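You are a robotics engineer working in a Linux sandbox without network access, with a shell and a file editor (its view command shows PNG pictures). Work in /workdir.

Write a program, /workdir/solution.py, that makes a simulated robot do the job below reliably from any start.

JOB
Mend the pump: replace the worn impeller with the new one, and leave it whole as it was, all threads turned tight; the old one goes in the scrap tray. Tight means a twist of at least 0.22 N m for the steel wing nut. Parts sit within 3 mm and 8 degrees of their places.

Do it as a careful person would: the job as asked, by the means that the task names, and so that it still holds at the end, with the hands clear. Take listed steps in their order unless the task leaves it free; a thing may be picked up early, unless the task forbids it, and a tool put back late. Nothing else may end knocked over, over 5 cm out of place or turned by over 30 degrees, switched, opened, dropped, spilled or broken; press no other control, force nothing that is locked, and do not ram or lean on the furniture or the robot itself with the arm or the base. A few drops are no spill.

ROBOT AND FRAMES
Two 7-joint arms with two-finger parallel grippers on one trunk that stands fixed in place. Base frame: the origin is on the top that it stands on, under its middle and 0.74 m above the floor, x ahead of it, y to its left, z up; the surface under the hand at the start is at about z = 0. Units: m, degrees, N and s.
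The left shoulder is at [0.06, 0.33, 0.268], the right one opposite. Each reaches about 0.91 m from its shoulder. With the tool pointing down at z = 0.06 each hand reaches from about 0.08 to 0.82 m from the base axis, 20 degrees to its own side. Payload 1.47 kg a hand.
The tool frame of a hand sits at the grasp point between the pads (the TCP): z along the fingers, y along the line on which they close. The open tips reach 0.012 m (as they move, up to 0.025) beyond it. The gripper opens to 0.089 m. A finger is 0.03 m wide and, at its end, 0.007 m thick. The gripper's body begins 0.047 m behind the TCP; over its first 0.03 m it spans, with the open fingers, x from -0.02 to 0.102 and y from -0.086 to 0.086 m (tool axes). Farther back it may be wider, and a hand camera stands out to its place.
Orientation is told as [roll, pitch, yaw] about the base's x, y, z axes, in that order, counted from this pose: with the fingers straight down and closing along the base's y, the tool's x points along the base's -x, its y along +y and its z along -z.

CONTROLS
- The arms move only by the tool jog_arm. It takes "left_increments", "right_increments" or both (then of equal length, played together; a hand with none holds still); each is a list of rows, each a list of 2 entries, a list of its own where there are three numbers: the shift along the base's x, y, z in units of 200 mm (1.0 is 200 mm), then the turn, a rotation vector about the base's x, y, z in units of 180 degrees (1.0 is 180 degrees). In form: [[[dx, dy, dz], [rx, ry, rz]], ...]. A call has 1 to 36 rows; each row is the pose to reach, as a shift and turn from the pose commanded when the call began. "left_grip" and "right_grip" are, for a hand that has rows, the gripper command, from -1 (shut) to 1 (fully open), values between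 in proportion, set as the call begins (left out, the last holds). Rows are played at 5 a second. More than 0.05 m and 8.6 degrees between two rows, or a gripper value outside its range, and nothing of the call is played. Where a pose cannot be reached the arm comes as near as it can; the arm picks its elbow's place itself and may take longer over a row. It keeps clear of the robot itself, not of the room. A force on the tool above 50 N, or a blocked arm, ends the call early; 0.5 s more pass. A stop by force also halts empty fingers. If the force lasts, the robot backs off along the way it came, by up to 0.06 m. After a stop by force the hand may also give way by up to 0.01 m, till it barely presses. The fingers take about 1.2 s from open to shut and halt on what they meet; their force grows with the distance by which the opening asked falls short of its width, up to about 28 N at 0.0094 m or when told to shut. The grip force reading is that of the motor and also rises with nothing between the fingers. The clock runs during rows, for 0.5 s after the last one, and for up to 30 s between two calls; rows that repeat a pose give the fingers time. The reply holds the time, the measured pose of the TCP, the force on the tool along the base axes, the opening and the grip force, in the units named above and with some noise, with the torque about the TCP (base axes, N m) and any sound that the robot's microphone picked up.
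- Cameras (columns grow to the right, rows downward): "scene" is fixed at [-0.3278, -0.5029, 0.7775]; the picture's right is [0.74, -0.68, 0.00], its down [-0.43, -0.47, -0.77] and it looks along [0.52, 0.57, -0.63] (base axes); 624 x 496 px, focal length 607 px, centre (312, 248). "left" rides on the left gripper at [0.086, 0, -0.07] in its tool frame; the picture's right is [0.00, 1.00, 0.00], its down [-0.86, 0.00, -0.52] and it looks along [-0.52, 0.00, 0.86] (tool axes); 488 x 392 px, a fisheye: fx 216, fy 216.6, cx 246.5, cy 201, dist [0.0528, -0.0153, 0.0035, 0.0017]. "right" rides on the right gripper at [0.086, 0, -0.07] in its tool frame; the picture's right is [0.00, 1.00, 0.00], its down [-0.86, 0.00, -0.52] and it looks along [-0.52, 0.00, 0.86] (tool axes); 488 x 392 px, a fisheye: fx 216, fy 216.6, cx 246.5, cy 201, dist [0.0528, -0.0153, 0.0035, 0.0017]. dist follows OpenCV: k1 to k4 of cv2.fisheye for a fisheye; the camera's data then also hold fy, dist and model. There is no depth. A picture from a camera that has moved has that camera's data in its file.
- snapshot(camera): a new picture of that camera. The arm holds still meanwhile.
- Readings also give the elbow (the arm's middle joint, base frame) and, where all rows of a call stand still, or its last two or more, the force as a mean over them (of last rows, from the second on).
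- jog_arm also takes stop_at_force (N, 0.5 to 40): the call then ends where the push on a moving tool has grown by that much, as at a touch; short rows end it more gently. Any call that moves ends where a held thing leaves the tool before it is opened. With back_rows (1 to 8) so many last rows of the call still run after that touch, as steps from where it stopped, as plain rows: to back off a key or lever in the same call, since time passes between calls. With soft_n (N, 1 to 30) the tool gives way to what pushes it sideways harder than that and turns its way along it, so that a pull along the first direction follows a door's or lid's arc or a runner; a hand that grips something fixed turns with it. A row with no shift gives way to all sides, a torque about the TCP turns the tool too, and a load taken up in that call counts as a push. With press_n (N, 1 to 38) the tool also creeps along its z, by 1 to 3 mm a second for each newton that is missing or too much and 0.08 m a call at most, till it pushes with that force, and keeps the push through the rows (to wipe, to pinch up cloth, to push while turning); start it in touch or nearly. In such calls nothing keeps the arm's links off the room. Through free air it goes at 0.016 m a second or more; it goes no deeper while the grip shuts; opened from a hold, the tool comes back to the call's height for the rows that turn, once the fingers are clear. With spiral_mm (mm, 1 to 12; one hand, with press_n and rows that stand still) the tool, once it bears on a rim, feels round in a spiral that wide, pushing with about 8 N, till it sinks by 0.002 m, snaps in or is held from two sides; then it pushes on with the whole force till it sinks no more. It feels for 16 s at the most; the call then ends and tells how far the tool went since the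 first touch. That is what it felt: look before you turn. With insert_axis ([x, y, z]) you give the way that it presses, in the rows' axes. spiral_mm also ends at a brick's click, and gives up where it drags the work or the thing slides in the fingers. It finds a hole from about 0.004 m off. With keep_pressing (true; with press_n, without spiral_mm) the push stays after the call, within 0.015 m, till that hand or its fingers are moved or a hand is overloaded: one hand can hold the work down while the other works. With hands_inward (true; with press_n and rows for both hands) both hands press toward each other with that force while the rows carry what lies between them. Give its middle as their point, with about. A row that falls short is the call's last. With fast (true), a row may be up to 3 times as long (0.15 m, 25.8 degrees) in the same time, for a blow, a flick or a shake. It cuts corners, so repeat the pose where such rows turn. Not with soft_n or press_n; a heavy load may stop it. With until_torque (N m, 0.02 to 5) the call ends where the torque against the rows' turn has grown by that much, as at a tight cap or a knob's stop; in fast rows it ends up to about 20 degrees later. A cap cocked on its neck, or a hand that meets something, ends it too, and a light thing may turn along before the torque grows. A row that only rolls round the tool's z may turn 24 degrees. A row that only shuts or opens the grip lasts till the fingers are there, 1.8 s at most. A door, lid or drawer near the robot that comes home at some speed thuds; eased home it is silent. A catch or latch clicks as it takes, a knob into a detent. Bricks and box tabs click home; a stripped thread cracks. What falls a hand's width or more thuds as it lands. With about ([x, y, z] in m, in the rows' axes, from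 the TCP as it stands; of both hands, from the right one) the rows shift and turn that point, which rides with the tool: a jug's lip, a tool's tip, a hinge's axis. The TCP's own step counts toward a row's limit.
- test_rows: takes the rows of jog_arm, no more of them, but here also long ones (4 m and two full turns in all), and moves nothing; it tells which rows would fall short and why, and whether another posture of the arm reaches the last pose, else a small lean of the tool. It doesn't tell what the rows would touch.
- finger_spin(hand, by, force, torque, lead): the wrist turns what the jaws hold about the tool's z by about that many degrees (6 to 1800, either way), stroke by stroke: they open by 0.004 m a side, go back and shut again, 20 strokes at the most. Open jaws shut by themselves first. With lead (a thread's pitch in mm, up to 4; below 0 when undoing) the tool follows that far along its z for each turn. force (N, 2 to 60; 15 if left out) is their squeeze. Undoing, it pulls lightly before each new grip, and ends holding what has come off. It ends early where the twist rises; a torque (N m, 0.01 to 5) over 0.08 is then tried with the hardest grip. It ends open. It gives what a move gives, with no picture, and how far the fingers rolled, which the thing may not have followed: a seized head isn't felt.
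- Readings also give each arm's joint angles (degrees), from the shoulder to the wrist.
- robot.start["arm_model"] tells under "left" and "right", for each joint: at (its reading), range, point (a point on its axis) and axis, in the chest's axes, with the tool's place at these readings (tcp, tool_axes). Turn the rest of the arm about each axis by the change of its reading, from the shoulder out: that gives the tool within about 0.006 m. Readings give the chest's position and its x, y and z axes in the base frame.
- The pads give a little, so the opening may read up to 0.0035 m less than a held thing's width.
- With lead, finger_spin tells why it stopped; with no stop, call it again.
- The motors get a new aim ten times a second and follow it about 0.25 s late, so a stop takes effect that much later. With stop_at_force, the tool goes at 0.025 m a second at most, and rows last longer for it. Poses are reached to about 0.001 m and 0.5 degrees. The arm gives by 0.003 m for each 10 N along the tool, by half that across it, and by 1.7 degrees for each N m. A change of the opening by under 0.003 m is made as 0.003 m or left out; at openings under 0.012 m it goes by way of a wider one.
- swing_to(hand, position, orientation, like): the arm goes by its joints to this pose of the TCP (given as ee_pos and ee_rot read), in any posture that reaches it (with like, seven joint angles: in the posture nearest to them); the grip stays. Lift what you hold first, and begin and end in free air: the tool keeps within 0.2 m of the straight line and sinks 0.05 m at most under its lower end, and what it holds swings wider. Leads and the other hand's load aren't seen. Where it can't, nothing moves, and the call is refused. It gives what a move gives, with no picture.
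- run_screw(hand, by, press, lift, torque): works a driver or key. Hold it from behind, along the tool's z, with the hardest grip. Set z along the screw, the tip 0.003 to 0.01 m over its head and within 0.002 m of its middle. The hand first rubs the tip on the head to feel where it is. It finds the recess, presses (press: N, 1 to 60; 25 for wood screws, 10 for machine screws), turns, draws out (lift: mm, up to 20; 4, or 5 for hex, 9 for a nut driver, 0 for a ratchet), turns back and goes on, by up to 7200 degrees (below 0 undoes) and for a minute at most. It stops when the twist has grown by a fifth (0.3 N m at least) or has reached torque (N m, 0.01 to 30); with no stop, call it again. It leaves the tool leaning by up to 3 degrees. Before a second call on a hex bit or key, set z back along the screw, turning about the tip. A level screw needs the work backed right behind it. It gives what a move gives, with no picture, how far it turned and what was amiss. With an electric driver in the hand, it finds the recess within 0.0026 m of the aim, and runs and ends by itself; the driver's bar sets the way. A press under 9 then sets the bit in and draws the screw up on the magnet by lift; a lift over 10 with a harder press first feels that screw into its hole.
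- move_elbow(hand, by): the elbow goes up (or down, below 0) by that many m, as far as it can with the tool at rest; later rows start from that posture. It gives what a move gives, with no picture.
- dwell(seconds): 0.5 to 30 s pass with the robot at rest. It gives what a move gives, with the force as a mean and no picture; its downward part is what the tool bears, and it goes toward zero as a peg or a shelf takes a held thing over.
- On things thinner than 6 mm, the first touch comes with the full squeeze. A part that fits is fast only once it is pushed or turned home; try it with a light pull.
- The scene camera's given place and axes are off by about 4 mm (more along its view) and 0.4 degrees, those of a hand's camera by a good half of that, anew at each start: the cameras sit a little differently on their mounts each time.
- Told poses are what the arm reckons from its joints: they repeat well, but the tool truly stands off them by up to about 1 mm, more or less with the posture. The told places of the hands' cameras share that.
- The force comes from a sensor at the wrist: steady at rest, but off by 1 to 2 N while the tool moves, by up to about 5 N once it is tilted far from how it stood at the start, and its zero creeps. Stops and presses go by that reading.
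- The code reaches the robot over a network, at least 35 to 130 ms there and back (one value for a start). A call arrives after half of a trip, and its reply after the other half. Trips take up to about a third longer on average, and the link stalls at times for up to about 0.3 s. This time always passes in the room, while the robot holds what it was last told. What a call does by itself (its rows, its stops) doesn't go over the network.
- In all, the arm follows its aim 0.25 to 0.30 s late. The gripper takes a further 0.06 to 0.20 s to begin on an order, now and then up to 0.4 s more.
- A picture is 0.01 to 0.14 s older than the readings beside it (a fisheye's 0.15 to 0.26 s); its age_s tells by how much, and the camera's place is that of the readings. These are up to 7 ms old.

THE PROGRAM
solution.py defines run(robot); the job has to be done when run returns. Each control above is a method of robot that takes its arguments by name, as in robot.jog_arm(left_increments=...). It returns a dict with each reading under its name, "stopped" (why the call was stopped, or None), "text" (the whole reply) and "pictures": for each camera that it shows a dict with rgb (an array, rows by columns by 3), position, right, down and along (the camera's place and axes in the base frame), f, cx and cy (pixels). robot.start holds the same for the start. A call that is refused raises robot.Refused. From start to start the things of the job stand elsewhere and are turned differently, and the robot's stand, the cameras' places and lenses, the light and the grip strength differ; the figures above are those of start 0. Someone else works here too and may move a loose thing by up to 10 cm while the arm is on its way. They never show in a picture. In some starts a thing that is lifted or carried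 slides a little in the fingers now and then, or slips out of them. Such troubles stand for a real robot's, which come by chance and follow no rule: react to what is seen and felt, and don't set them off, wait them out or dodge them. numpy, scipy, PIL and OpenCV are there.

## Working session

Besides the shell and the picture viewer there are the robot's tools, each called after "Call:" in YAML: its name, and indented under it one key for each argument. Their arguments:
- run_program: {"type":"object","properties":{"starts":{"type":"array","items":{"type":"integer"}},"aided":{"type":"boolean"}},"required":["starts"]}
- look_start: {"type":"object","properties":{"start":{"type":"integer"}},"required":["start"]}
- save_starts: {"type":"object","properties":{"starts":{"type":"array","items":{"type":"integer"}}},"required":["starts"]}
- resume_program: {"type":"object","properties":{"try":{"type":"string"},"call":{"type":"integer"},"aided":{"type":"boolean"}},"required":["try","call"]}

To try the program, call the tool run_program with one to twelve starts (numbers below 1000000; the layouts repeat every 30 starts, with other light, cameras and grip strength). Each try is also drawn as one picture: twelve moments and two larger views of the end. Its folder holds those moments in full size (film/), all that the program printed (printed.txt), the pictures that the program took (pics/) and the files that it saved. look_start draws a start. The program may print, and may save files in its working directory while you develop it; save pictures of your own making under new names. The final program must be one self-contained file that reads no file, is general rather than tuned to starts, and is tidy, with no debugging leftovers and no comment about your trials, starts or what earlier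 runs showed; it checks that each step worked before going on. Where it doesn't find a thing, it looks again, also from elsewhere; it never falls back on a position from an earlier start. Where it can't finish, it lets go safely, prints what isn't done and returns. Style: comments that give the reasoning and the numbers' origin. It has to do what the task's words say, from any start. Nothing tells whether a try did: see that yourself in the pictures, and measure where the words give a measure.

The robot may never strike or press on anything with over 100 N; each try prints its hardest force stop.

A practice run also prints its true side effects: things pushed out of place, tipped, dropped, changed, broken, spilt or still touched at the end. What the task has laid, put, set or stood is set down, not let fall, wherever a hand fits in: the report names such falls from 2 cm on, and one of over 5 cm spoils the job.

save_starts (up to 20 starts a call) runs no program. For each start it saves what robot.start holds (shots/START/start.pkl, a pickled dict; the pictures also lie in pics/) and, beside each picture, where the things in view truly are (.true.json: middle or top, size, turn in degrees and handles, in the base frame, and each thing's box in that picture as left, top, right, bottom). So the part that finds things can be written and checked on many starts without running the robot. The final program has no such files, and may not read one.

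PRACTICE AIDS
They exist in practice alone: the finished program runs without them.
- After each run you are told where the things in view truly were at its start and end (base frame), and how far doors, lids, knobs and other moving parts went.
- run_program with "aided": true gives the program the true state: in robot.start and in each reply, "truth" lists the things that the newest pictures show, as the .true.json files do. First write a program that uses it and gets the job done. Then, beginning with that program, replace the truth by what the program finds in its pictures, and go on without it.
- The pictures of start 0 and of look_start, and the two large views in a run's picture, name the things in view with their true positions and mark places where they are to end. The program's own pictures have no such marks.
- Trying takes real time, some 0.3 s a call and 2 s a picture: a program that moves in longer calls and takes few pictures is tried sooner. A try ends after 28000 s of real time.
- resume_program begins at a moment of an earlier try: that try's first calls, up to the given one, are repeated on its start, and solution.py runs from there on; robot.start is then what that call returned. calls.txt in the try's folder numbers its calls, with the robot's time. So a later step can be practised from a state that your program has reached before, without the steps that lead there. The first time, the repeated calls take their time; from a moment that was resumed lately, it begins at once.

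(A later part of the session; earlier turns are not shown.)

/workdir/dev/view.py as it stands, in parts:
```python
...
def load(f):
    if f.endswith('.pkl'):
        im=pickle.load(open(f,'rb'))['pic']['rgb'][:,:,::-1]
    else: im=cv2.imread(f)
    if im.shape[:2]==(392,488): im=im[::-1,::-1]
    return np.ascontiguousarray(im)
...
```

```bash
cd /workdir; cat dev/v0.py dev/v1.py dev/t1.py dev/ov.py dev/view.py dev/lay.py
```

```text
import numpy as np, cv2, pickle, glob
from scipy.spatial.transform import Rotation
from scipy.optimize import least_squares
class View:
    def __init__(self, pic, mount=np.zeros(6)):
        self.pic = pic
        self.rgb = pic['rgb'].astype(np.float32)
        self.aim(mount)
    def frame(self,mount):
        axes = np.array([self.pic[k] for k in ('right', 'down', 'along')], float)
        return np.array(self.pic['position']) + mount[:3] @ axes, Rotation.from_rotvec(mount[3:]).as_matrix() @ axes
    def aim(self, mount):
        self.eye,self.axes=self.frame(mount)
    def pixels(self, points):
        q = (points - self.eye) @ self.axes.T
        r = np.hypot(q[..., 0], q[..., 1]) + 1e-12
        t = np.arctan2(r, q[..., 2]); k = self.pic['dist']; t2=t*t
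        s = t * (1 + t2 * (k[0] + t2 * (k[1] + t2 * (k[2] + t2 * k[3])))) / r
        return (self.pic['cx'] + self.pic['f'] * s * q[..., 0]).astype(np.float32), (self.pic['cy'] + self.pic['fy'] * s * q[..., 1]).astype(np.float32)
    def colours(self, points):
        u,v=self.pixels(points)
        return cv2.remap(self.rgb,u,v,cv2.INTER_CUBIC,borderValue=(np.nan,)*3)
    def plane(self,c,half,z,res):
        a=np.arange(half,-half-1e-9,-res)
        X,Y=np.meshgrid(c[0]+a,c[1]+a,indexing='ij')
        return self.colours(np.stack([X,Y,np.full_like(X,z)],-1))
    def rim(self,c,z,r,width,n=120,gamma=1.0):
        a=np.arange(n)*2*np.pi/n
        px=np.linalg.norm(self.eye-[*c[:2],z])/self.pic['f']
        step=px/3
        s=np.arange(-width-2*px,width+2*px,step)
        prof=0
        for da in (-0.3,0,0.3):
            b=a+da*2*np.pi/n
            P=np.stack([c[0]+np.outer(np.cos(b),r+s),c[1]+np.outer(np.sin(b),r+s),np.full((n,len(s)),z)],-1)
            prof=prof+np.nan_to_num(self.colours(P))/3
        prof=255*(np.clip(prof,0,255)/255)**gamma
        from scipy.ndimage import gaussian_filter1d
        g=np.linalg.norm(gaussian_filter1d(prof,2.0,axis=1,order=1),axis=2)*3
        i=6+np.argmax(g[:,6:-6],1); k=np.arange(n)
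        l,m,h=g[k,i-1],g[k,i],g[k,i+1]
        ok=(m>=l)&(m>=h)
        d=s[i]+step*0.5*(l-h)/np.minimum(l-2*m+h,-1e-6)
        P=np.stack([c[0]+np.cos(a)*(r+d),c[1]+np.sin(a)*(r+d),np.full(n,z)],-1)
        return P[ok],m[ok]
def snap(f): return pickle.load(open(f,'rb'))
def calib(views,c,z,r,gamma=1.0,free=True,verbose=False):
    x=np.r_[c,np.zeros(7)]
    for width in (0.007,0.003,0.0015):
        rays=[]
        for v in views:
            v.aim(x[2:8]); P,m=v.rim(x[:2],z,r,width,gamma=gamma)
            rays.append(((P-v.eye)@v.axes.T,np.minimum(m/10,1)))
        def res(x):
            out=[]
            for v,(q,w) in zip(views,rays):
                e,A=v.frame(x[2:8]); d=q@A
                p=e+d*((z-e[2])/d[:,2])[:,None]
                out.append(w*(np.hypot(*(p[:,:2]-x[:2]).T)-r-x[8])/0.0002)
            return np.r_[np.concatenate(out),x[2:5]/0.002,x[5:8]/0.002,x[8]/(0.0001 if free else 1e-6)]
        s=least_squares(res,x,loss='cauchy',x_scale=0.001); x=s.x
    for v in views: v.aim(x[2:8])
    return x,np.median(np.abs(s.fun))*0.2
def fitc(v,c,z,r,gamma=1.0,freez=False,widths=(0.004,0.0015)):
    x=np.r_[c[:2],r]
    for width in widths:
        P,m=v.rim(x[:2],z,x[2],width,gamma=gamma); w=np.minimum(m/10,1)
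        x=least_squares(lambda x:w*(np.hypot(*(P[:,:2]-x[:2]).T)-(x[2] if freez else r))/0.0002,x,loss='cauchy',x_scale=0.001).x
    return x
import numpy as np, cv2, pickle, glob
from scipy.spatial.transform import Rotation
from scipy.optimize import least_squares
from scipy.ndimage import gaussian_filter1d
from v0 import View, snap
def unit(a): return np.stack([np.cos(a),np.sin(a)],-1)
class Rays:
    """edge strength across the rims of a model"""
    def __init__(s,view,c,rims,solids,width,zoff=0):
        P=[];N=[];s.which=[]
        px=np.linalg.norm(view.eye-[*c[:2],rims[0][0]+zoff])/view.pic['f']
        for i,rim in enumerate(rims):
            z,r=rim[:2]; o=np.array(rim[2:] or (0,0))
            n=int(np.clip(2*np.pi*r/px/2,12,140)); d=unit(np.arange(n)*2*np.pi/n)
            p=np.c_[c[:2]+o+r*d,np.full(n,z+zoff)]
            ok=np.ones(n,bool)
            for z0,z1,R in solids:
                if z1>z+1e-6:
                    for h in np.linspace(max(z0,z+0.0005),z1,5):
                        q=p+(view.eye-p)*(h-z)/(view.eye[2]-z-zoff)
                        ok&=np.hypot(*(q[:,:2]-c[:2]).T)>R-1e-5
            P.append(p[ok]);N.append(d[ok]); s.which+= [i]*ok.sum()
        s.P=np.vstack(P); s.N=np.vstack(N); s.step=px/3; s.px=px; s.which=np.array(s.which)
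        k=int(width/s.step)+6; s.mid=k; t=np.arange(-k,k+1)*s.step
        N3=np.c_[s.N,0*s.N[:,0]]; T3=np.c_[-s.N[:,1],s.N[:,0],0*s.N[:,0]]
        prof=sum(view.colours(s.P[:,None]+t[:,None]*N3[:,None]+a*px*T3[:,None]) for a in(-0.7,0,0.7))/3
        g=np.nan_to_num(np.linalg.norm(gaussian_filter1d(prof,2.0,axis=1,order=1),axis=2)*3)
        s.g=g
        peak=np.zeros(g.shape,bool); peak[:,1:-1]=(g[:,1:-1]>g[:,:-2])&(g[:,1:-1]>=g[:,2:])
        s.peak=peak
        s.vote=gaussian_filter1d(peak*g*g/(g*g+EDGE**2),1.5,axis=1)*3.76
    def best(s,width,dr=(0,)):
        a=np.arange(-width,width+1e-9,s.step*1.5); D=np.stack(np.meshgrid(a,a,dr),-1).reshape(-1,3)
        D=D[np.hypot(D[:,0],D[:,1])<=width]
        i=np.clip(np.rint((D[:,:2]@s.N.T+D[:,2:])/s.step).astype(int)+s.mid,0,2*s.mid)
        sc=s.vote[np.arange(len(s.P)),i].mean(1)
        return D[sc.argmax()],sc.max()
    def edges(s,d,reach=1.2):
        want=(s.N@d[:2]+d[2])/s.step+s.mid
        j=np.arange(s.g.shape[1]); w=s.peak*s.g*(np.abs(j-want[:,None])<=reach*3)
        i=np.clip(w.argmax(1),1,2*s.mid-1); k=np.arange(len(i)); l,m,h=s.g[k,i-1],s.g[k,i],s.g[k,i+1]
        off=(i-s.mid+0.5*(l-h)/np.minimum(l-2*m+h,-1e-6))*s.step
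        wt=(w.max(1)>0)*m*m/(m*m+EDGE**2)
        return np.where(wt>0,off,0),wt
EDGE=5.0
def fit(view,c,rims,solids,width=0.005,zoff=0,drs=(0,),prior=0.0003):
    c=np.array(c[:2],float); dr=0
    for w in (width,0.001):
        R=Rays(view,c,rims,solids,w+max(drs)+0.001,zoff)
        d,sc=R.best(w,drs)
        c=c+d[:2]
    c=c-d[:2]
    for _ in range(4):
        off,wt=R.edges(d); A=np.c_[R.N,np.ones(len(off))]
        wt=wt/(1+((A@d-off)/(0.5*R.px))**2)
        H=A.T@(A*wt[:,None])+np.diag([1e-3,1e-3,(R.px/prior)**2])
        d=np.linalg.solve(H,A.T@(wt*off))
    pts=R.P+np.c_[R.N*off[:,None],0*off]
    return c+d[:2],d[2],sc,pts,wt,R
STR=[(0.167,0.073)],[]
def calib(views,c,z=0.167,r=0.073):
    x=np.r_[c,np.zeros(7)]
    for width,drs in ((0.010,np.arange(-0.003,0.0031,0.0005)),(0.002,(-0.0005,0,0.0005))):
        rays=[]
        for v in views:
            v.aim(x[2:8]); p,dr,sc,P,w,_=fit(v,x[:2],[(z,r)],[],width,drs=drs,prior=0.003)
            rays.append(((P-v.eye)@v.axes.T,np.sqrt(w)))
        def res(x):
            out=[]
            for v,(q,w) in zip(views,rays):
                e,A=v.frame(x[2:8]); d=q@A
                p=e+d*((z-e[2])/d[:,2])[:,None]
                out.append(w*(np.hypot(*(p[:,:2]-x[:2]).T)-r-x[8])/0.0007)
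            return np.r_[np.concatenate(out),x[2:5]/0.0025,x[5:8]/0.003,x[8]/0.0001]
        s=least_squares(res,x,x_scale=0.001); x=s.x
    for v in views: v.aim(x[2:8])
    return x,np.sqrt(np.mean(s.fun**2))*0.7
import sys; sys.path.insert(0,'dev')
from v1 import *
np.set_printoptions(precision=2,suppress=True,linewidth=200)
M={}
for s in range(12):
    if s==9: continue
    fs=sorted(glob.glob(f'runs/018_start{s}/snap_*_P*.pkl'))
    V=[View(snap(f)['pic']) for f in fs]
    x,e=calib(V,[0.175,0.05])
    M[s]=x[2:8]
    F=[fit(v,x,[(0.167,0.073)],[]) for v in V]
    print(s,(x[:2]-[0.175,0.05])*1000,x[2:5]*1000,np.degrees(x[5:8]),'dr %.2f'%(x[8]*1000),'e %.2f'%e,'|',*[ (f[0]-x[:2])*1000 for f in F],np.array([f[2] for f in F]))
pickle.dump(M,open('dev/mounts.pkl','wb'))
import sys; sys.path.insert(0,'dev')
from v1 import *
def crop(v,c,z,half,rims=(),size=480,gam=0.7,label=''):
    res=2*half/size
    im=v.plane(c,half,z,res)[:size,:size]
    im=(255*(np.clip(np.nan_to_num(im),0,255)/255)**gam).astype(np.uint8).copy()
    for rim in rims:
        zz,r=rim[:2]; o=np.array(rim[2:] or (0,0))
        n=max(12,int(r/res/1.5)); p=np.c_[np.array(c[:2])+o+r*unit(np.arange(n)*2*np.pi/n),np.full(n,zz)]
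        q=v.eye+(p-v.eye)*((z-v.eye[2])/(zz-v.eye[2]))
        for x,y,_ in q:
            i,j=int(round((c[0]+half-x)/res)),int(round((c[1]+half-y)/res))
            if 0<=i<size-1 and 0<=j<size-1: im[i:i+2,j:j+2]=[0,255,0]
    cv2.putText(im,label,(3,14),0,0.45,(255,255,0),1)
    return im
def sheet(ims,cols,out='a'):
    while len(ims)%cols: ims.append(0*ims[0])
    cv2.imwrite(f'/workdir/pics/{out}.png',np.vstack([np.hstack(ims[i:i+cols]) for i in range(0,len(ims),cols)])[:,:,::-1])
if __name__=='__main__':
    M=pickle.load(open('dev/mounts.pkl','rb'))[0]
    def V(r,n): return View(snap(glob.glob(f'runs/{r}_start0/snap_{n:02d}_*')[0])['pic'],M)
    C=[0.1744,0.0506]
    st=[(0.175,0.003,*(0.062*unit(a))) for a in np.radians([0,120,240])]
    ims=[crop(V('008',20),C,0.14,0.1,[(0.162,0.0285),(0.162,0.015),(0.139,0.053),(0.1,0.074)]+st),
     crop(V('009',4),C,0.14,0.1,[(0.155,0.025),(0.155,0.02),(0.139,0.053),(0.1,0.074)]+st),
     crop(V('009',9),C,0.12,0.1,[(0.151,0.009),(0.114,0.038),(0.106,0.046),(0.1,0.074)]+st),
     crop(V('010',13),C,0.11,0.1,[(0.147,0.004),(0.112,0.012),(0.106,0.046),(0.1,0.074)]+st),
     crop(V('012',8),C,0.12,0.06,[(0.147,0.004),(0.138,0.011),(0.114,0.038),(0.106,0.046),(0.1,0.074)]+st),
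     crop(V('009',8),[0.401,-0.411],0.04,0.11,[(0.055,0.025),(0.055,0.02),(0.039,0.053),(0.003,0.056)]),
     crop(V('008',19),[0.519,-0.32],0.028,0.1,[(0.028,0.073),(0.05,0.015)],gam=0.5),
     crop(V('009',3),[0.409,-0.235],0.014,0.05,[(0.014,0.0285),(0.014,0.015)]),
     crop(V('008',15),[0.33,-0.32],0.012,0.05,[(0.012,0.0075,0,-0.022),(0.012,0.0075,0,0.03)])]
    sheet(ims,3)
import sys,cv2,numpy as np,glob,pickle
# usage: view.py out cols scale files...
def load(f):
    if f.endswith('.pkl'):
        im=pickle.load(open(f,'rb'))['pic']['rgb'][:,:,::-1]
    else: im=cv2.imread(f)
    if im.shape[:2]==(392,488): im=im[::-1,::-1]
    return np.ascontiguousarray(im)
out,cols,sc=sys.argv[1],int(sys.argv[2]),float(sys.argv[3])
fs=sys.argv[4:]; crop=None
if ',' in fs[0]: crop=[int(v) for v in fs[0].split(',')]; fs=fs[1:]
ims=[load(f) for f in fs]
if crop: ims=[i[crop[1]:crop[3],crop[0]:crop[2]] for i in ims]
ims=[cv2.resize(i,None,fx=sc,fy=sc,interpolation=cv2.INTER_AREA if sc<1 else cv2.INTER_CUBIC) for i in ims]
h=max(i.shape[0] for i in ims); w=max(i.shape[1] for i in ims)
rows=(len(ims)+cols-1)//cols
M=np.zeros((rows*h,cols*w,3),np.uint8)
for k,i in enumerate(ims):
    M[k//cols*h:k//cols*h+i.shape[0],k%cols*w:k%cols*w+i.shape[1]]=i
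    cv2.putText(M,fs[k].split('/')[-1][-32:],(k%cols*w+2,k//cols*h+12),0,0.4,(0,255,255),1)
cv2.imwrite('/workdir/pics/'+out+'.png',M)
import json,glob,numpy as np,pickle
def things(s):
    T={}
    for f in glob.glob(f'shots/{s}/pics/*.true.json'):
        for t in json.load(open(f))['things']:
            if 'centre' in t and 'nut' not in t['name']: T[t['name']]=t
    return T
if __name__=='__main__':
    names=set()
    for s in range(30):
        T=things(s); names|=set(T)
        g=lambda n:(' '.join('%.3f'%v for v in T[n]['centre'][:2])+' %4d'%T[n].get('yaw',0)) if n in T else '-'
        st=pickle.load(open(f'shots/{s}/start.pkl','rb'))
        print(s,'P',g('pump motor'),'| I',g('new impeller'),'| T',g('scrap tray'),'| L',g('pump leaflet'),'|',[(n,g(n)) for n in T if n.split()[0] not in('pump','new','scrap','wear')],st['chest position'][:2])
    print(names)
    m=st['arm_model']['right']; print(m)
```

```bash
cd /workdir; ls runs/018_start0 runs/018_start0/pics; python3 dev/lay.py | cut -c1-250; python3 -c "
import pickle
s=pickle.load(open('runs/018_start0/seen.pkl','rb'))
for k,v in s.items(): print(v)
"; python3 dev/view.py a 3 1 runs/018_start0/snap_0{1,2,3,4,6,9}* 
```

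```text
runs/018_start0:
calls.txt
film
film.png
pics
printed.txt
seen.pkl
snap_01_right_A.pkl
snap_02_right_B.pkl
snap_03_right_C.pkl
snap_04_right_P1.pkl
snap_05_right_P2.pkl
snap_06_right_P3.pkl
snap_07_right_P4.pkl
snap_08_right_P5.pkl
snap_09_right_I1.pkl
solution.py

runs/018_start0/pics:
000_left.json
000_left.png
000_right.json
000_right.png
000_scene.json
000_scene.png
005_right.json
005_right.png
007_right.json
007_right.png
010_right.json
010_right.png
012_right.json
012_right.png
014_right.json
014_right.png
017_right.json
017_right.png
019_right.json
019_right.png
021_right.json
021_right.png
025_right.json
025_right.png
0 P 0.175 0.050  -90 | I 0.053 -0.136   57 | T 0.225 -0.113  -96 | L 0.463 0.070  -92 | [] [-0.0001, -0.0001]
1 P 0.175 0.050  -90 | I 0.112 -0.126   46 | T 0.245 -0.156  -94 | L 0.415 0.165  -98 | [] [-0.0001, -0.0001]
2 P 0.175 0.050  -90 | I 0.032 -0.159   25 | T 0.287 -0.186  -81 | L 0.464 0.207 -101 | [] [0.0, -0.0]
3 P 0.175 0.050  -90 | I 0.098 -0.216 -166 | T 0.245 -0.168  -96 | L 0.479 0.068 -104 | [('slide box', '0.280 -0.460  -94')] [-0.0, -0.0002]
4 P 0.175 0.050  -90 | I 0.086 -0.149   93 | T 0.324 -0.181  -98 | L 0.516 0.079  -91 | [] [-0.0, 0.0002]
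5 P 0.175 0.050  -90 | I 0.090 -0.130  -16 | T 0.296 -0.148  104 | L 0.424 0.188 -104 | [] [-0.0001, -0.0]
6 P - | I 0.075 -0.113  -45 | T 0.363 -0.147  -78 | L 0.426 0.208  -97 | [] [0.0001, -0.0001]
7 P 0.175 0.050  -90 | I 0.140 -0.128  -86 | T 0.344 -0.168  -53 | L 0.429 0.170  -83 | [] [-0.0, -0.0002]
8 P 0.175 0.050  -90 | I 0.025 -0.128   94 | T 0.201 -0.137 -101 | L 0.445 0.149  -75 | [] [0.0001, -0.0001]
9 P 0.175 0.000  -90 | I 0.035 -0.194   74 | T - | L 0.431 0.140  -73 | [('slide box', '0.280 -0.510  -94'), ('mailer leaflet', '0.534 -0.760  -90')] [-0.0002, 0.0001]
10 P - | I 0.076 -0.209  -55 | T - | L 0.430 0.201  -82 | [] [-0.0, 0.0001]
11 P 0.175 0.050  -90 | I 0.102 -0.185  -35 | T 0.274 -0.180 -124 | L 0.514 -0.003  -95 | [] [0.0003, 0.0001]
12 P 0.175 0.050  -90 | I 0.062 -0.186 -139 | T 0.216 -0.182  -81 | L 0.476 -0.014  -89 | [] [-0.0, 0.0]
13 P 0.175 0.050  -90 | I 0.010 -0.220   24 | T 0.179 -0.189  -91 | L 0.401 0.137  -82 | [] [-0.0, 0.0]
14 P 0.175 0.100  -90 | I 0.050 -0.149   -1 | T 0.183 -0.075 -108 | L 0.470 0.088  -76 | [] [-0.0, -0.0]
15 P 0.175 0.050  -90 | I 0.108 -0.153  -16 | T 0.276 -0.145 -125 | L 0.451 0.199  -95 | [] [0.0, 0.0001]
16 P - | I 0.126 -0.126  -13 | T - | L 0.473 0.063  -91 | [] [-0.0001, 0.0001]
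17 P 0.175 0.050  -90 | I 0.136 -0.203   20 | T 0.298 -0.190  -66 | L 0.446 0.214  -89 | [('slide box', '0.280 -0.460  -94')] [-0.0001, 0.0]
18 P 0.175 0.050  -90 | I 0.032 -0.115   62 | T - | L 0.446 0.073  -91 | [] [-0.0, -0.0001]
19 P - | I 0.053 -0.215   27 | T 0.251 -0.164  117 | L 0.502 0.128  -83 | [] [-0.0001, 0.0001]
20 P - | I 0.025 -0.197  113 | T - | L 0.413 0.203 -101 | [('slide box', '0.280 -0.460  -94')] [0.0, 0.0003]
21 P 0.175 0.000  -90 | I 0.050 -0.157   57 | T - | L 0.476 0.015  -81 | [] [-0.0, -0.0]
22 P 0.175 0.000  -90 | I 0.045 -0.156  -76 | T 0.277 -0.252  -94 | L 0.427 0.071  -74 | [('slide box', '0.280 -0.510  -94'), ('mailer leaflet', '0.534 -0.760  -90'), ('green mailer left lid wing', '0.274 -0.664    0')] [-0.0002, -0.0001]
23 P 0.175 0.050  -90 | I 0.070 -0.192 -102 | T 0.275 -0.130  -66 | L 0.501 0.241  -87 | [] [0.0, 0.0]
24 P 0.175 0.000  -90 | I 0.072 -0.151  155 | T - | L 0.450 0.027  -86 | [('slide box', '0.280 -0.510  -94')] [-0.0001, 0.0]
25 P 0.175 0.050  -90 | I 0.042 -0.161   28 | T 0.301 -0.138 -114 | L 0.509 0.060  -94 | [] [-0.0, -0.0001]
26 P 0.175 0.050  -90 | I 0.028 -0.190  -13 | T 0.218 -0.175  176 | L 0.479 0.019  -99 | [('slide box', '0.280 -0.460  -94')] [0.0, -0.0]
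27 P 0.175 0.050  -90 | I 0.034 -0.195 -133 | T - | L 0.470 0.107  -83 | [] [-0.0002, 0.0001]
28 P 0.175 0.050  -90 | I 0.024 -0.136 -161 | T 0.301 -0.199  -57 | L 0.386 0.220  -90 | [] [0.0, 0.0002]
29 P - | I 0.093 -0.123   58 | T - | L 0.437 0.217  -97 | [] [0.0002, 0.0]
{'green mailer left lid wing', 'mailer leaflet', 'pump motor', 'pump housing', 'pump gasket', 'pump leaflet', 'scrap tray', 'new impeller', 'slide box', 'pump strainer'}
{'at': [70.5, -22.42, -27.92, 97.46, -10.61, 102.36, -137.9], 'range': [[-175.0, 175.0], [-116.0, 118.0], [-175.0, 175.0], [-3.0, 181.0], [-175.0, 175.0], [-95.0, 178.0], [-175.0, 175.0]], 'point': [[0.06, -0.33, 0.0], [0.06, -0.33, 0.0], [0.0227, -0
{'name': 'pump gasket', 'centre': [0.175, 0.05, 0.101], 'size': [0.112, 0.112, 0.003], 'yaw': -90.0, 'tilt': 0, 'foot_top_z': [0.1, 0.103]}
{'name': 'new impeller', 'centre': [0.053, -0.136, 0.013], 'size': [0.076, 0.076, 0.026], 'yaw': 57.0, 'tilt': 0, 'foot_top_z': [0.0, 0.026]}
{'name': 'pump housing', 'centre': [0.184, 0.042, 0.129], 'size': [0.142, 0.124, 0.052], 'yaw': -90.0, 'tilt': 0, 'foot_top_z': [0.103, 0.155]}
{'name': 'pump strainer', 'centre': [0.175, 0.05, 0.164], 'size': [0.146, 0.146, 0.05], 'yaw': -90.0, 'tilt': 0, 'foot_top_z': [0.139, 0.189]}
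{'name': 'steel wing nut', 'centre': [0.144, -0.004, 0.177], 'size': [0.035, 0.015, 0.02], 'yaw': -90.0, 'tilt': 0, 'foot_top_z': [0.167, 0.186]}
{'name': 'slide box', 'centre': [0.28, -0.46, 0.01], 'size': [0.1, 0.054, 0.019], 'yaw': -94.0, 'tilt': 0, 'foot_top_z': [0.0, 0.019]}
{'name': 'scrap tray', 'centre': [0.225, -0.113, 0.014], 'size': [0.125, 0.115, 0.028], 'yaw': -96.0, 'tilt': 0, 'foot_top_z': [0.0, 0.028]}
{'name': 'pump motor', 'centre': [0.175, 0.05, 0.088], 'size': [0.148, 0.148, 0.175], 'yaw': -90.0, 'tilt': 0, 'foot_top_z': [0.0, 0.175]}
{'name': 'pump leaflet', 'centre': [0.463, 0.07, 0.133], 'size': [0.42, 0.193, 0.265], 'yaw': -92.0, 'tilt': 0, 'foot_top_z': [0.0, 0.265]}
```

View /workdir/pics/a.png

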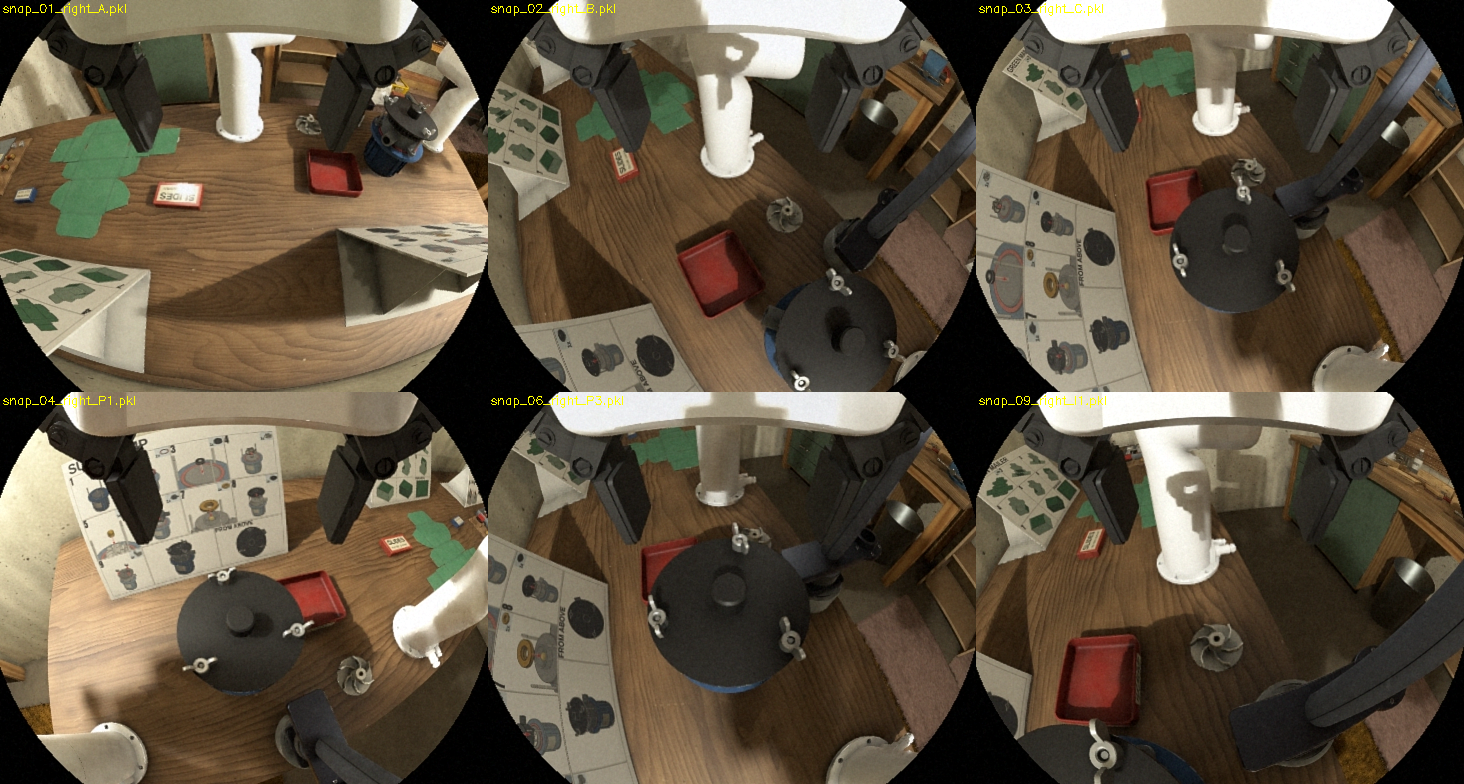

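View /workdir/start0/pics/000_scene.png

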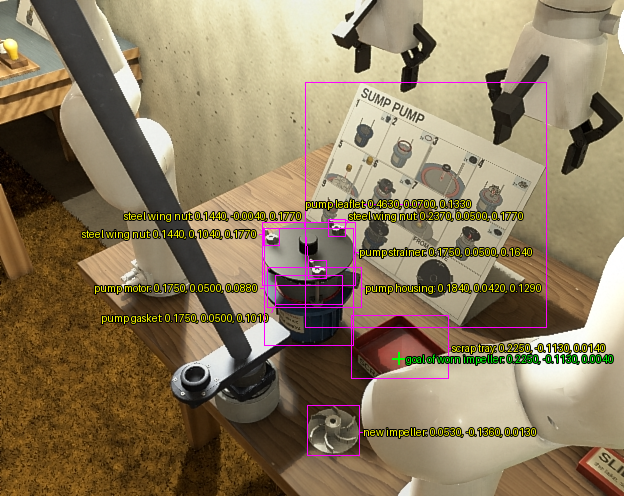

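```bash
cd /workdir; for n in 6 7 8 9 10 11; do echo "### e$n"; cat dev/e$n.py; done | cut -c1-220
```

```text
### e6
def run(robot):
    d=Dev(robot); H='right'
    d.go('left',[0.30,0.40,0.42],ori(0),show=False)
    C=np.array([0.175,0.05])
    nuts=[C+0.062*np.array([np.cos(a),np.sin(a)]) for a in np.radians([0,120,240])]
    parks=[(0.33,-0.24),(0.33,-0.29),(0.33,-0.34)]
    d.go(H,[0.23,-0.0,0.30],ori(-90),grip=0.042,show=False)
    yaw=-90
    for k,N in enumerate(nuts):
        d.go(H,[*N,0.25],ori(-90),grip=0.042,show=False)
        d.roll(H,-180)
        d.snap(H,'above')
        d.go(H,[*N,0.1955],ori(-270),hold=1)
        d.grip(H,0.0)
        d.roll(H,330,0.0009,until_torque=1.0)
        turns=330/360
        loose=[0.0,0.017,0.017][k]
        for i in range(7):
            d.grip(H,0.042) if i<1 else d.play(H,[(np.zeros(3),np.zeros(3))],0.042,show=False)
            d.roll(H,-360,show=(i==0))
            w=loose if i<4 else 0.0
            d.play(H,[(np.zeros(3),np.zeros(3))],w,show=(i==0))
            if i<4:
                d.roll(H,360,0.001); turns+=1
                continue
            free=False
            for j in range(4):
                d.roll(H,90,0.00025,show=False); turns+=0.25
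                z=d.cmd[H][0][2]
                o=d.by(H,[0,0,0.003],stop_at_force=3,step=0.0015,show=False)
                if not o['stopped']: free=True; break
                d.go(H,[*N,z],show=False)
            print('turns',turns,free)
            d.truth(d.snap(H,'nut'),'nut',N)
            if free: break
        z=d.cmd[H][0][2]
        d.go(H,[*N,0.25])
        d.snap(H,'held')
        y=np.degrees(np.arctan2(-d.cmd[H][1][1,0],-d.cmd[H][1][0,0])); print('yaw',y)
        d.roll(H,-((y+90)%360 if (y+90)%360<200 else (y+90)%360-360),show=False)
        d.go(H,[*parks[k],0.25],ori(-90),show=False)
        d.go(H,[*parks[k],0.04],ori(-90),show=False)
        d.go(H,[*parks[k],0.02],ori(-90),stop_at_force=2,step=0.004)
        d.grip(H,0.03)
        d.go(H,[*parks[k],0.07],show=False)
        d.truth(d.snap(H,'parked'),'nut',parks[k])
        d.go(H,[*parks[k],0.25],show=False)
    d.go(H,[*C,0.25],ori(-90),grip=0.05,show=False)
    d.snap(H,'strainer')
    d.go(H,[*C,0.196],ori(-90),hold=1)
    d.grip(H,0.0)
    d.go(H,[*C,0.215],stop_at_force=12,step=0.005)
    d.go(H,[*C,0.27],hold=3)
    d.truth(d.snap(H,'strainer'),'pump')
    d.snap('scene')
    S=(0.52,-0.32)
    d.go(H,[0.3,-0.25,0.27],show=False)
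    d.go(H,[*S,0.27],show=False)
    d.go(H,[*S,0.07],show=False)
    d.go(H,[*S,0.03],stop_at_force=2,step=0.004)
    d.grip(H,0.05)
    d.go(H,[*S,0.12],show=False)
    d.snap(H,'strainer')
    d.go(H,[*S,0.27],show=False)
    d.go(H,[0.3,-0.25,0.27],show=False)
    d.go(H,[*C,0.22],grip=0.089,show=False)
    d.truth(d.snap(H,'housing'))
    d.go(H,[C[0],C[1]-0.06,0.22],show=False)
    d.snap(H,'housing')
    d.snap('scene')
### e7
def tr(o,name):
    return [t for t in o['truth'] if t['name']==name and 'centre' in t]
def run(robot):
    d=Dev(robot); H='right'
    C=np.array([0.175,0.05])
    def park(P,z,w):
        d.go(H,[0.30,-0.2,0.27],show=False)
        d.go(H,[*P,0.27],show=False)
        d.go(H,[*P,z+0.012],show=False)
        d.go(H,[*P,z-0.02],stop_at_force=2,step=0.004)
        d.grip(H,w)
        d.go(H,[*P,z+0.06],show=False)
        d.truth(d.snap(H,'parked'),'',P)
        d.go(H,[*P,0.27],show=False)
        d.go(H,[0.30,-0.2,0.27],show=False)
    d.go(H,[*C,0.22],ori(-120),grip=0.072,show=False)
    d.go(H,[*C,0.176],stop_at_force=5,hold=1)
    d.grip(H,0.0)
    d.go(H,[*C,0.195],stop_at_force=20,step=0.004,hold=2)
    o=d.snap(H,'ring'); d.truth(o,'',C)
    hz=tr(o,'pump housing')[0]['centre'][2]
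    d.go(H,[*C,0.27],stop_at_force=20,hold=2)
    d.truth(d.snap(H,'ring'),'',C)
    if hz<0.135:
        park((0.41,-0.235),0.035,0.072)
        d.go(H,[*C,0.22],show=False)
        d.snap(H,'neck'); d.snap('scene')
        d.go(H,[*C,0.165],stop_at_force=5,hold=1)
        d.grip(H,0.0)
        d.go(H,[*C,0.25],stop_at_force=20,step=0.01,hold=2)
        d.truth(d.snap(H,'housing'),'',C); d.snap('scene')
        d.go(H,[*C,0.27],show=False)
    park((0.40,-0.41),0.07,0.072)
    d.go(H,[*C,0.21],grip=0.089,show=False)
    d.truth(d.snap(H,'open'),'',C); d.snap('scene')
    d.go(H,[*C,0.21],ori(-270),grip=0.03,show=False)
    d.go(H,[*C,0.166],stop_at_force=5,hold=1)
    d.grip(H,0.0)
    d.snap(H,'cap')
    for j in range(3):
        d.roll(H,15,hold=2) if 0 else d.roll(H,15)
    d.truth(d.snap(H,'cap'),'',C)
    for i in range(4):
        o=d.call('finger_spin',hand=H,by=-720,lead=-1.0,force=30)
        d.truth(d.snap(H,'cap'),'',C)
        if o['right_grip_force']>5: break
    d.by(H,[0,0,0.04],stop_at_force=8,step=0.005)
    d.truth(d.snap(H,'cap'),'cap')
### e8
def run(robot):
    d=Dev(robot); H='right'
    C=np.array([0.175,0.05])
    def park(P,z,w):
        d.go(H,[*P,0.25],show=False)
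        d.go(H,[*P,z+0.012],show=False)
        d.go(H,[*P,z-0.02],stop_at_force=2,step=0.004)
        d.grip(H,w)
        d.go(H,[*P,z+0.05],show=False)
        d.truth(d.snap(H,'parked'),'',P)
        d.go(H,[*P,0.25],show=False)
    d.go(H,[*C,0.21],ori(-120),grip=0.03,show=False)
    d.go(H,[*C,0.166],stop_at_force=5,hold=1)
    d.grip(H,0.0)
    for i in range(6):
        d.by(H,[0,0,0.001 if i<4 else 0.003],hold=1)
    d.truth(d.snap(H,'cap'),'',C)
    d.by(H,[0,0,0.03],stop_at_force=20,step=0.005)
    d.truth(d.snap(H,'cap'),'',C)
    d.go(H,[*C,0.25],show=False)
    park((0.30,0.0),0.028,0.03)
    d.go(H,[C[0]-0.03,C[1]-0.052,0.21],show=False,grip=0.06); d.snap(H,'shaft')
    d.go(H,[*C,0.20],show=False,grip=0.034); d.snap(H,'shaft')
    d.go(H,[*C,0.14],stop_at_force=2,step=0.004)
    d.by(H,[0,0,0.001])
    d.grip(H,0.0)
    d.snap(H,'imp')
    d.roll(H,20,until_torque=0.1)
    d.truth(d.snap(H,'imp'),'',C)
    for i in range(4):
        d.by(H,[0,0,0.001 if i<2 else 0.003],hold=1)
    d.by(H,[0,0,0.04],stop_at_force=20,step=0.005)
    d.truth(d.snap(H,'imp'),'',C)
    d.go(H,[*C,0.25],ori(-120),show=False)
    park((0.225,-0.113),0.048,0.034)
    d.go(H,[C[0]-0.04,C[1]-0.07,0.19],show=False,grip=0.06); d.snap(H,'shaft')
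    d.go(H,[*C,0.19],show=False); d.truth(d.snap(H,'shaft'),'',C)
    d.go(H,[*C,0.16],show=False); d.snap(H,'shaft')
    d.go(H,[*C,0.21],show=False)
    d.go(H,[*C,0.21],ori(-240),show=False); d.snap(H,'shaft')
    d.snap('scene')
    I=np.array([0.053,-0.136])
    d.go(H,[0.15,-0.1,0.25],ori(-180),show=False)
    d.go(H,[I[0],I[1],0.2],ori(-180))
    d.go(H,[I[0],I[1],0.09],ori(-180)); d.snap(H,'new')
    d.go(H,[I[0]-0.05,I[1],0.06],ori(-180)); d.snap(H,'new')
### e9
def run(robot):
    d=Dev(robot); H='right'
    C=np.array([0.175,0.05])
    def fix(p,tol=0.0003):
        for i in range(3):
            e=np.array(p)-d.pose(H)[0]
            if np.hypot(*e[:2])<tol: break
            d.by(H,[e[0]*0.7,e[1]*0.7,0],show=False)
        print('   fix',i,np.round((np.array(p)-d.pose(H)[0])*1000,1))
    def pick(P,z,w,yaw):
        d.go(H,[*P,0.27],ori(yaw),grip=w,show=False)
        d.go(H,[*P,z+0.03],show=False)
        d.go(H,[*P,z],stop_at_force=5,show=False); fix([*P,z])
        d.grip(H,0.0)
        d.go(H,[*P,0.27],show=False)
        d.snap(H,'held')
    def put(P,z0,z1,w,F,name,yaw):
        d.go(H,[*P,0.27],ori(yaw),show=False)
        d.go(H,[*P,z0],show=False); fix([*P,z0]); d.snap(H,'over')
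        o=d.go(H,[*P,z1-0.004],stop_at_force=4,step=0.003)
        if o['right_ee_pos'][2]>z1+0.003:
            d.play(H,[(np.zeros(3),np.zeros(3))]*2,press_n=F,spiral_mm=3)
            d.go(H,[*d.cmd[H][0][:2],z1-0.004],stop_at_force=4,step=0.003)
        d.truth(d.snap(H,'in'),name,P)
        if w: 
            d.grip(H,w); d.go(H,[*P,0.27],show=False)
    I=np.array([0.053,-0.136])
    d.go(H,[*I,0.07],grip=0.036,show=False)
    d.go(H,[*I,0.0404],stop_at_force=3); fix([*I,0.0404])
    d.grip(H,0.0)
    d.go(H,[*I,0.2],show=False); d.snap(H,'held')
    d.go(H,[0.16,-0.1,0.25],show=False)
    put(C,0.192,0.1524,0.034,8,'imp',-120)
    pick((0.2999,0.0005),0.0281,0.032,-120)
    put(C,0.18,0.1667,0,12,'cap',-120)
    for i in range(4): d.by(H,[0,0,-0.0015],hold=1)
    d.truth(d.snap(H,'in'),'cap',C)
    d.grip(H,0.03); d.go(H,[*C,0.27],show=False)
    pick((0.4014,-0.4105),0.0654,0.066,-120)
    d.go(H,[0.28,-0.2,0.27],show=False)
    put(C,0.243,0.1654,0.066,8,'',-120)
    pick((0.4092,-0.2348),0.0282,0.072,-120)
    d.go(H,[0.28,-0.2,0.27],show=False)
    put(C,0.19,0.1762,0.072,8,'ring',-120)
    d.go(H,[0.28,-0.25,0.27],show=False)
    pick((0.5194,-0.3198),0.0577,0.05,-90)
    d.go(H,[0.28,-0.25,0.27],show=False)
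    put(C,0.23,0.1964,0.05,8,'strainer',-90)
    pick((0.3312,-0.2415),0.0285,0.03,-90)
    N=C+[0.062,0]
    d.go(H,[*N,0.25],show=False)
    d.roll(H,140,show=False)
    d.go(H,[*N,0.21],show=False); fix([*N,0.21]); d.snap(H,'over')
    d.go(H,[*N,0.197],stop_at_force=3,step=0.002)
    for i in range(4):
        d.roll(H,-90,-0.00025); d.truth(d.snap(H,'nut'),'nut',N)
    d.by(H,[0,0,0.003],stop_at_force=3,step=0.0015)
### e10
def run(robot):
    d=Dev(robot); H='right'
    C=np.array([0.175,0.05])
    def fix(p,tol=0.0003):
        for i in range(3):
            e=np.array(p)-d.pose(H)[0]
            if np.hypot(*e[:2])<tol: break
            d.by(H,[e[0]*0.7,e[1]*0.7,0],show=False)
        print('   fix',i,np.round((np.array(p)-d.pose(H)[0])*1000,1))
    if robot.start['time']>600:
        N=C+[0.062,0]
        d.by(H,[0,0,-0.0015])
        for s in range(7):
            d.grip(H,0.042); d.roll(H,360,show=False); d.grip(H,0.0)
            o=d.roll(H,-360,-0.001,until_torque=0.1)
            d.truth(d.snap(H,'nut'),'nut',N)
            if o['stopped']: break
        d.call('dwell',seconds=0.5)
        d.grip(H,0.042)
        d.truth(d.snap(H,'nut'),'nut',N)
        d.grip(H,0.0)
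        for i in range(14):
            d.roll(H,-6); d.truth(d.snap(H,'nut'),'nut',N)
        return
    I=np.array([0.053,-0.136])
    d.by(H,[0,0,0.14]); d.go(H,[0.14,-0.12,0.24],grip=0.036)
    d.roll(H,90)
    d.go(H,[*I,0.2]); d.snap(H,'imp')
    d.go(H,[*I,0.07])
    d.go(H,[*I,0.0404],stop_at_force=3); fix([*I,0.0404]); d.snap(H,'imp')
    d.grip(H,0.0)
    d.go(H,[*I,0.2]); d.snap(H,'held')
    d.go(H,[0.16,-0.1,0.25],show=False)
    d.go(H,[*C,0.25],ori(-120),show=False)
    d.go(H,[*C,0.192],show=False); fix([*C,0.192]); d.snap(H,'over')
    o=d.go(H,[*C,0.1484],stop_at_force=4,step=0.003)
    d.truth(d.snap(H,'in'),'imp',C)
    if o['right_ee_pos'][2]>0.155:
        d.play(H,[(np.zeros(3),np.zeros(3))]*2,press_n=8,spiral_mm=3)
        d.go(H,[*d.cmd[H][0][:2],0.1484],stop_at_force=4,step=0.003)
        d.truth(d.snap(H,'in'),'imp',C)
    for i in range(3): d.by(H,[0,0,-0.0015],hold=1)
    d.truth(d.snap(H,'in'),'imp',C)
    d.grip(H,0.034); d.go(H,[*C,0.25],show=False)
    d.truth(d.snap(H,'in'),'imp',C)
    P=(0.2999,0.0005)
    d.go(H,[*P,0.27],ori(-80),grip=0.032); d.go(H,[*P,0.1],stop_at_force=5);d.snap(H,'cap')
    d.go(H,[*P,0.0281],stop_at_force=4); fix([*P,0.0281]); d.snap(H,'cap')
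    d.grip(H,0.0); d.go(H,[*P,0.27]); d.snap(H,'held')
    d.go(H,[*C,0.25],ori(-120),show=False)
    d.go(H,[*C,0.18],show=False); fix([*C,0.18]); d.snap(H,'over')
    o=d.go(H,[*C,0.163],stop_at_force=3,step=0.003)
    d.truth(d.snap(H,'in'),'cap',C)
    for i in range(10):
        o=d.by(H,[0,0,-0.0015],hold=1); d.truth(d.snap(H,'in'),'cap',C)
        if o['right_wrist_force'][2]>22: break
    d.by(H,[0,0,0.005],hold=1);d.grip(H,0.03); d.go(H,[*C,0.25]); d.truth(d.snap(H,'in'),'cap',C)
### e11
def run(robot):
    d=Dev(robot); H='right'
    C=np.array([0.175,0.05]); N=C+[0.062,0]
    def tr():
        o=d.snap(H,'nut'); d.truth(o,'nut',N); d.truth(o,'strainer',C); d.truth(o,'motor',C)
    for T in (0.15,0.2,0.25,0.3,0.35,0.4,0.5,0.6):
        if d.last['right_joint angles'][6]>80:
            d.grip(H,0.042); d.roll(H,180); d.grip(H,0.0)
        print('T',T)
        o=d.roll(H,-90,per=4,until_torque=T); tr()
        d.call('dwell',seconds=0.5)
        d.roll(H,3)
```

```bash
cd /workdir; python3 -c "
import pickle,numpy as np
st=pickle.load(open('shots/0/start.pkl','rb'))
print(st.keys()); print(st['text']); print(st['arm_model']['right'])
for s in range(30):
    st=pickle.load(open(f'shots/{s}/start.pkl','rb'))
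    print(s,st['right_ee_pos'],st['right_ee_rot'][2],[int(a) for a in st['right_joint angles']],st['left_ee_pos'])
"; cat runs/018_start0/calls.txt | head -30
```

```text
dict_keys(['stopped', 'text', 'time', 'left_ee_pos', 'left_ee_rot', 'left_wrist_force', 'left_wrist_torque', 'left_grip_width', 'left_grip_force', 'left_joint angles', 'left_elbow', 'right_ee_pos', 'right_ee_rot', 'right_wrist_force', 'right_wrist_torque', 'right_grip_width', 'right_grip_force', 'right_joint angles', 'right_elbow', 'chest position', 'chest axes', 'pictures', 'arm_model'])
time: 0.0
left_ee_pos: [0.3802, 0.0941, 0.3842]
left_ee_rot: [0.1, -0.1, 0.0]
left_wrist_force: [0.0, 0.0, 0.0]
left_wrist_torque: [0.0, 0.0, 0.0]
left_grip_width: 0.0888
left_grip_force: 0.0
left_joint angles: [42.2, -14.6, -4.8, 106.5, -1.3, 88.1, -142.4]
left_elbow: [0.0449, 0.3491, 0.565]
right_ee_pos: [0.3378, -0.1974, 0.3905]
right_ee_rot: [0.1, -0.1, 0.1]
right_wrist_force: [0.0, 0.0, 0.0]
right_wrist_torque: [0.0, 0.0, 0.0]
right_grip_width: 0.0888
right_grip_force: 0.1
right_joint angles: [68.3, -37.3, -27.1, 118.3, -16.1, 95.6, -135.5]
right_elbow: [0.03, -0.4691, 0.529]
chest position: [-0.0001, -0.0001, 0.268]
chest axes: [[1.0, 0.0004, 0.0], [-0.0004, 1.0, 0.0], [0.0, 0.0, 1.0]]
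{'at': [68.29, -37.32, -27.13, 118.26, -16.12, 95.55, -135.54], 'range': [[-175.0, 175.0], [-116.0, 118.0], [-175.0, 175.0], [-3.0, 181.0], [-175.0, 175.0], [-95.0, 178.0], [-175.0, 175.0]], 'point': [[0.06, -0.33, 0.0], [0.06, -0.33, 0.0], [-0.0057, -0.495, 0.2331], [0.0303, -0.4694, 0.2614], [0.2833, -0.251, 0.3692], [0.2833, -0.251, 0.3692], [0.3376, -0.1976, 0.2724]], 'axis': [[0.0, 0.0, 1.0], [-0.9291, 0.3699, 0.0], [-0.2242, -0.5632, 0.7953], [-0.6927, 0.6661, 0.2764], [0.7099, 0.6974, 0.0986], [-0.7008, 0.7134, 0.0001], [0.0012, 0.0014, -1.0]], 'slides': [False, False, False, False, False, False, False], 'tcp': [0.3378, -0.1974, 0.1226], 'tool_axes': [[-1.0, -0.0006, -0.0012], [-0.0006, 1.0, 0.0014], [0.0012, 0.0014, -1.0]]}
0 [0.3378, -0.1974, 0.3905] 0.1 [68, -37, -27, 118, -16, 95, -135] [0.3802, 0.0941, 0.3842]
1 [0.3489, -0.1784, 0.4249] 0.0 [69, -31, -27, 108, -13, 99, -136] [0.3626, 0.1476, 0.4122]
2 [0.3191, -0.2271, 0.4332] 0.1 [64, -39, -23, 112, -15, 103, -138] [0.3729, 0.1197, 0.3953]
3 [0.325, -0.2186, 0.3843] 0.1 [62, -40, -24, 122, -15, 96, -137] [0.4556, 0.0799, 0.4068]
4 [0.3314, -0.2089, 0.3988] 0.1 [64, -38, -24, 117, -15, 97, -137] [0.3709, 0.1253, 0.4287]
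5 [0.3615, -0.1489, 0.4253] 0.1 [61, -23, -21, 105, -8, 96, -140] [0.3712, 0.1257, 0.4168]
6 [0.3517, -0.1717, 0.4326] 0.1 [69, -29, -27, 106, -13, 99, -136] [0.3646, 0.1427, 0.47]
7 [0.3438, -0.1888, 0.3947] 0.0 [63, -33, -24, 116, -13, 94, -138] [0.3663, 0.1375, 0.4167]
8 [0.3459, -0.1828, 0.3964] 0.1 [68, -33, -27, 115, -14, 95, -135] [0.3648, 0.1429, 0.4094]
9 [0.4118, -0.4587, 0.3952] 0.0 [-67, -24, 35, 107, 13, 92, 146] [0.392, -0.0023, 0.4349]
10 [0.3296, -0.2107, 0.4642] 0.0 [69, -34, -25, 103, -14, 107, -137] [0.3814, 0.0883, 0.458]
11 [0.3431, -0.1876, 0.4384] -0.3 [69, -31, -26, 106, -14, 101, -136] [0.3795, 0.0944, 0.3915]
12 [0.3044, -0.2466, 0.4469] 0.0 [65, -42, -23, 111, -16, 108, -137] [0.3189, 0.0302, 0.376]
13 [0.3037, -0.2482, 0.4218] 0.0 [62, -44, -22, 117, -16, 104, -138] [0.3205, 0.0039, 0.4637]
14 [0.3729, -0.1196, 0.368] 0.0 [56, -20, -18, 113, -6, 86, -140] [0.3338, 0.2042, 0.385]
15 [0.3538, -0.169, 0.392] 0.0 [68, -31, -27, 114, -13, 93, -136] [0.3702, 0.1275, 0.4625]
16 [0.3189, -0.2271, 0.4565] 0.0 [70, -38, -25, 106, -16, 108, -135] [0.3839, 0.0774, 0.4666]
17 [0.3365, -0.1995, 0.372] 0.0 [67, -38, -27, 122, -16, 93, -135] [0.4558, 0.0782, 0.3848]
18 [0.3331, -0.2056, 0.4645] 0.0 [66, -32, -24, 102, -13, 106, -138] [0.3594, 0.1535, 0.3966]
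19 [0.2998, -0.252, 0.4139] -0.1 [61, -46, -22, 119, -16, 103, -138] [0.3772, 0.1055, 0.4681]
20 [0.3588, -0.2926, 0.3892] 0.1 [74, -49, -37, 117, -28, 103, -138] [0.3756, 0.1103, 0.4637]
21 [0.2759, -0.2782, 0.4594] 0.0 [61, -47, -20, 111, -16, 113, -138] [0.3174, -0.0421, 0.3901]
22 [0.4118, -0.454, 0.3726] 0.0 [-62, -24, 32, 112, 13, 88, 147] [0.3917, -0.0075, 0.3982]
23 [0.3358, -0.2021, 0.387] 0.0 [61, -36, -23, 119, -13, 94, -138] [0.3834, 0.0797, 0.4301]
24 [0.3591, -0.4442, 0.4145] -0.1 [-55, -31, 22, 112, 11, 96, 145] [0.4622, 0.0243, 0.386]
25 [0.3329, -0.2065, 0.3982] 0.0 [68, -38, -26, 117, -16, 97, -135] [0.3822, 0.0852, 0.4192]
26 [0.3722, -0.2748, 0.3638] 0.0 [73, -46, -39, 121, -27, 97, -139] [0.3844, 0.0755, 0.3835]
27 [0.313, -0.2355, 0.4666] 0.0 [68, -38, -24, 105, -16, 110, -136] [0.3808, 0.0911, 0.4364]
28 [0.338, -0.1977, 0.453] 0.2 [69, -32, -26, 104, -14, 104, -137] [0.3169, 0.047, 0.378]
29 [0.3625, -0.1492, 0.4575] 0.0 [70, -22, -27, 97, -10, 102, -137] [0.3707, 0.1259, 0.464]
1 2.8 s jog_arm
2 5.6 s jog_arm
3 7.0 s jog_arm
4 7.1 s snapshot
5 9.2 s jog_arm
6 9.3 s snapshot
7 10.8 s jog_arm
8 10.9 s snapshot
9 13.9 s jog_arm
10 14.0 s snapshot
11 15.0 s jog_arm
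12 15.1 s snapshot
13 16.6 s jog_arm
14 16.7 s snapshot
15 18.1 s jog_arm
16 18.2 s snapshot
17 19.2 s jog_arm
18 19.4 s snapshot
19 22.2 s jog_arm
20 23.7 s jog_arm
21 23.8 s snapshot
```

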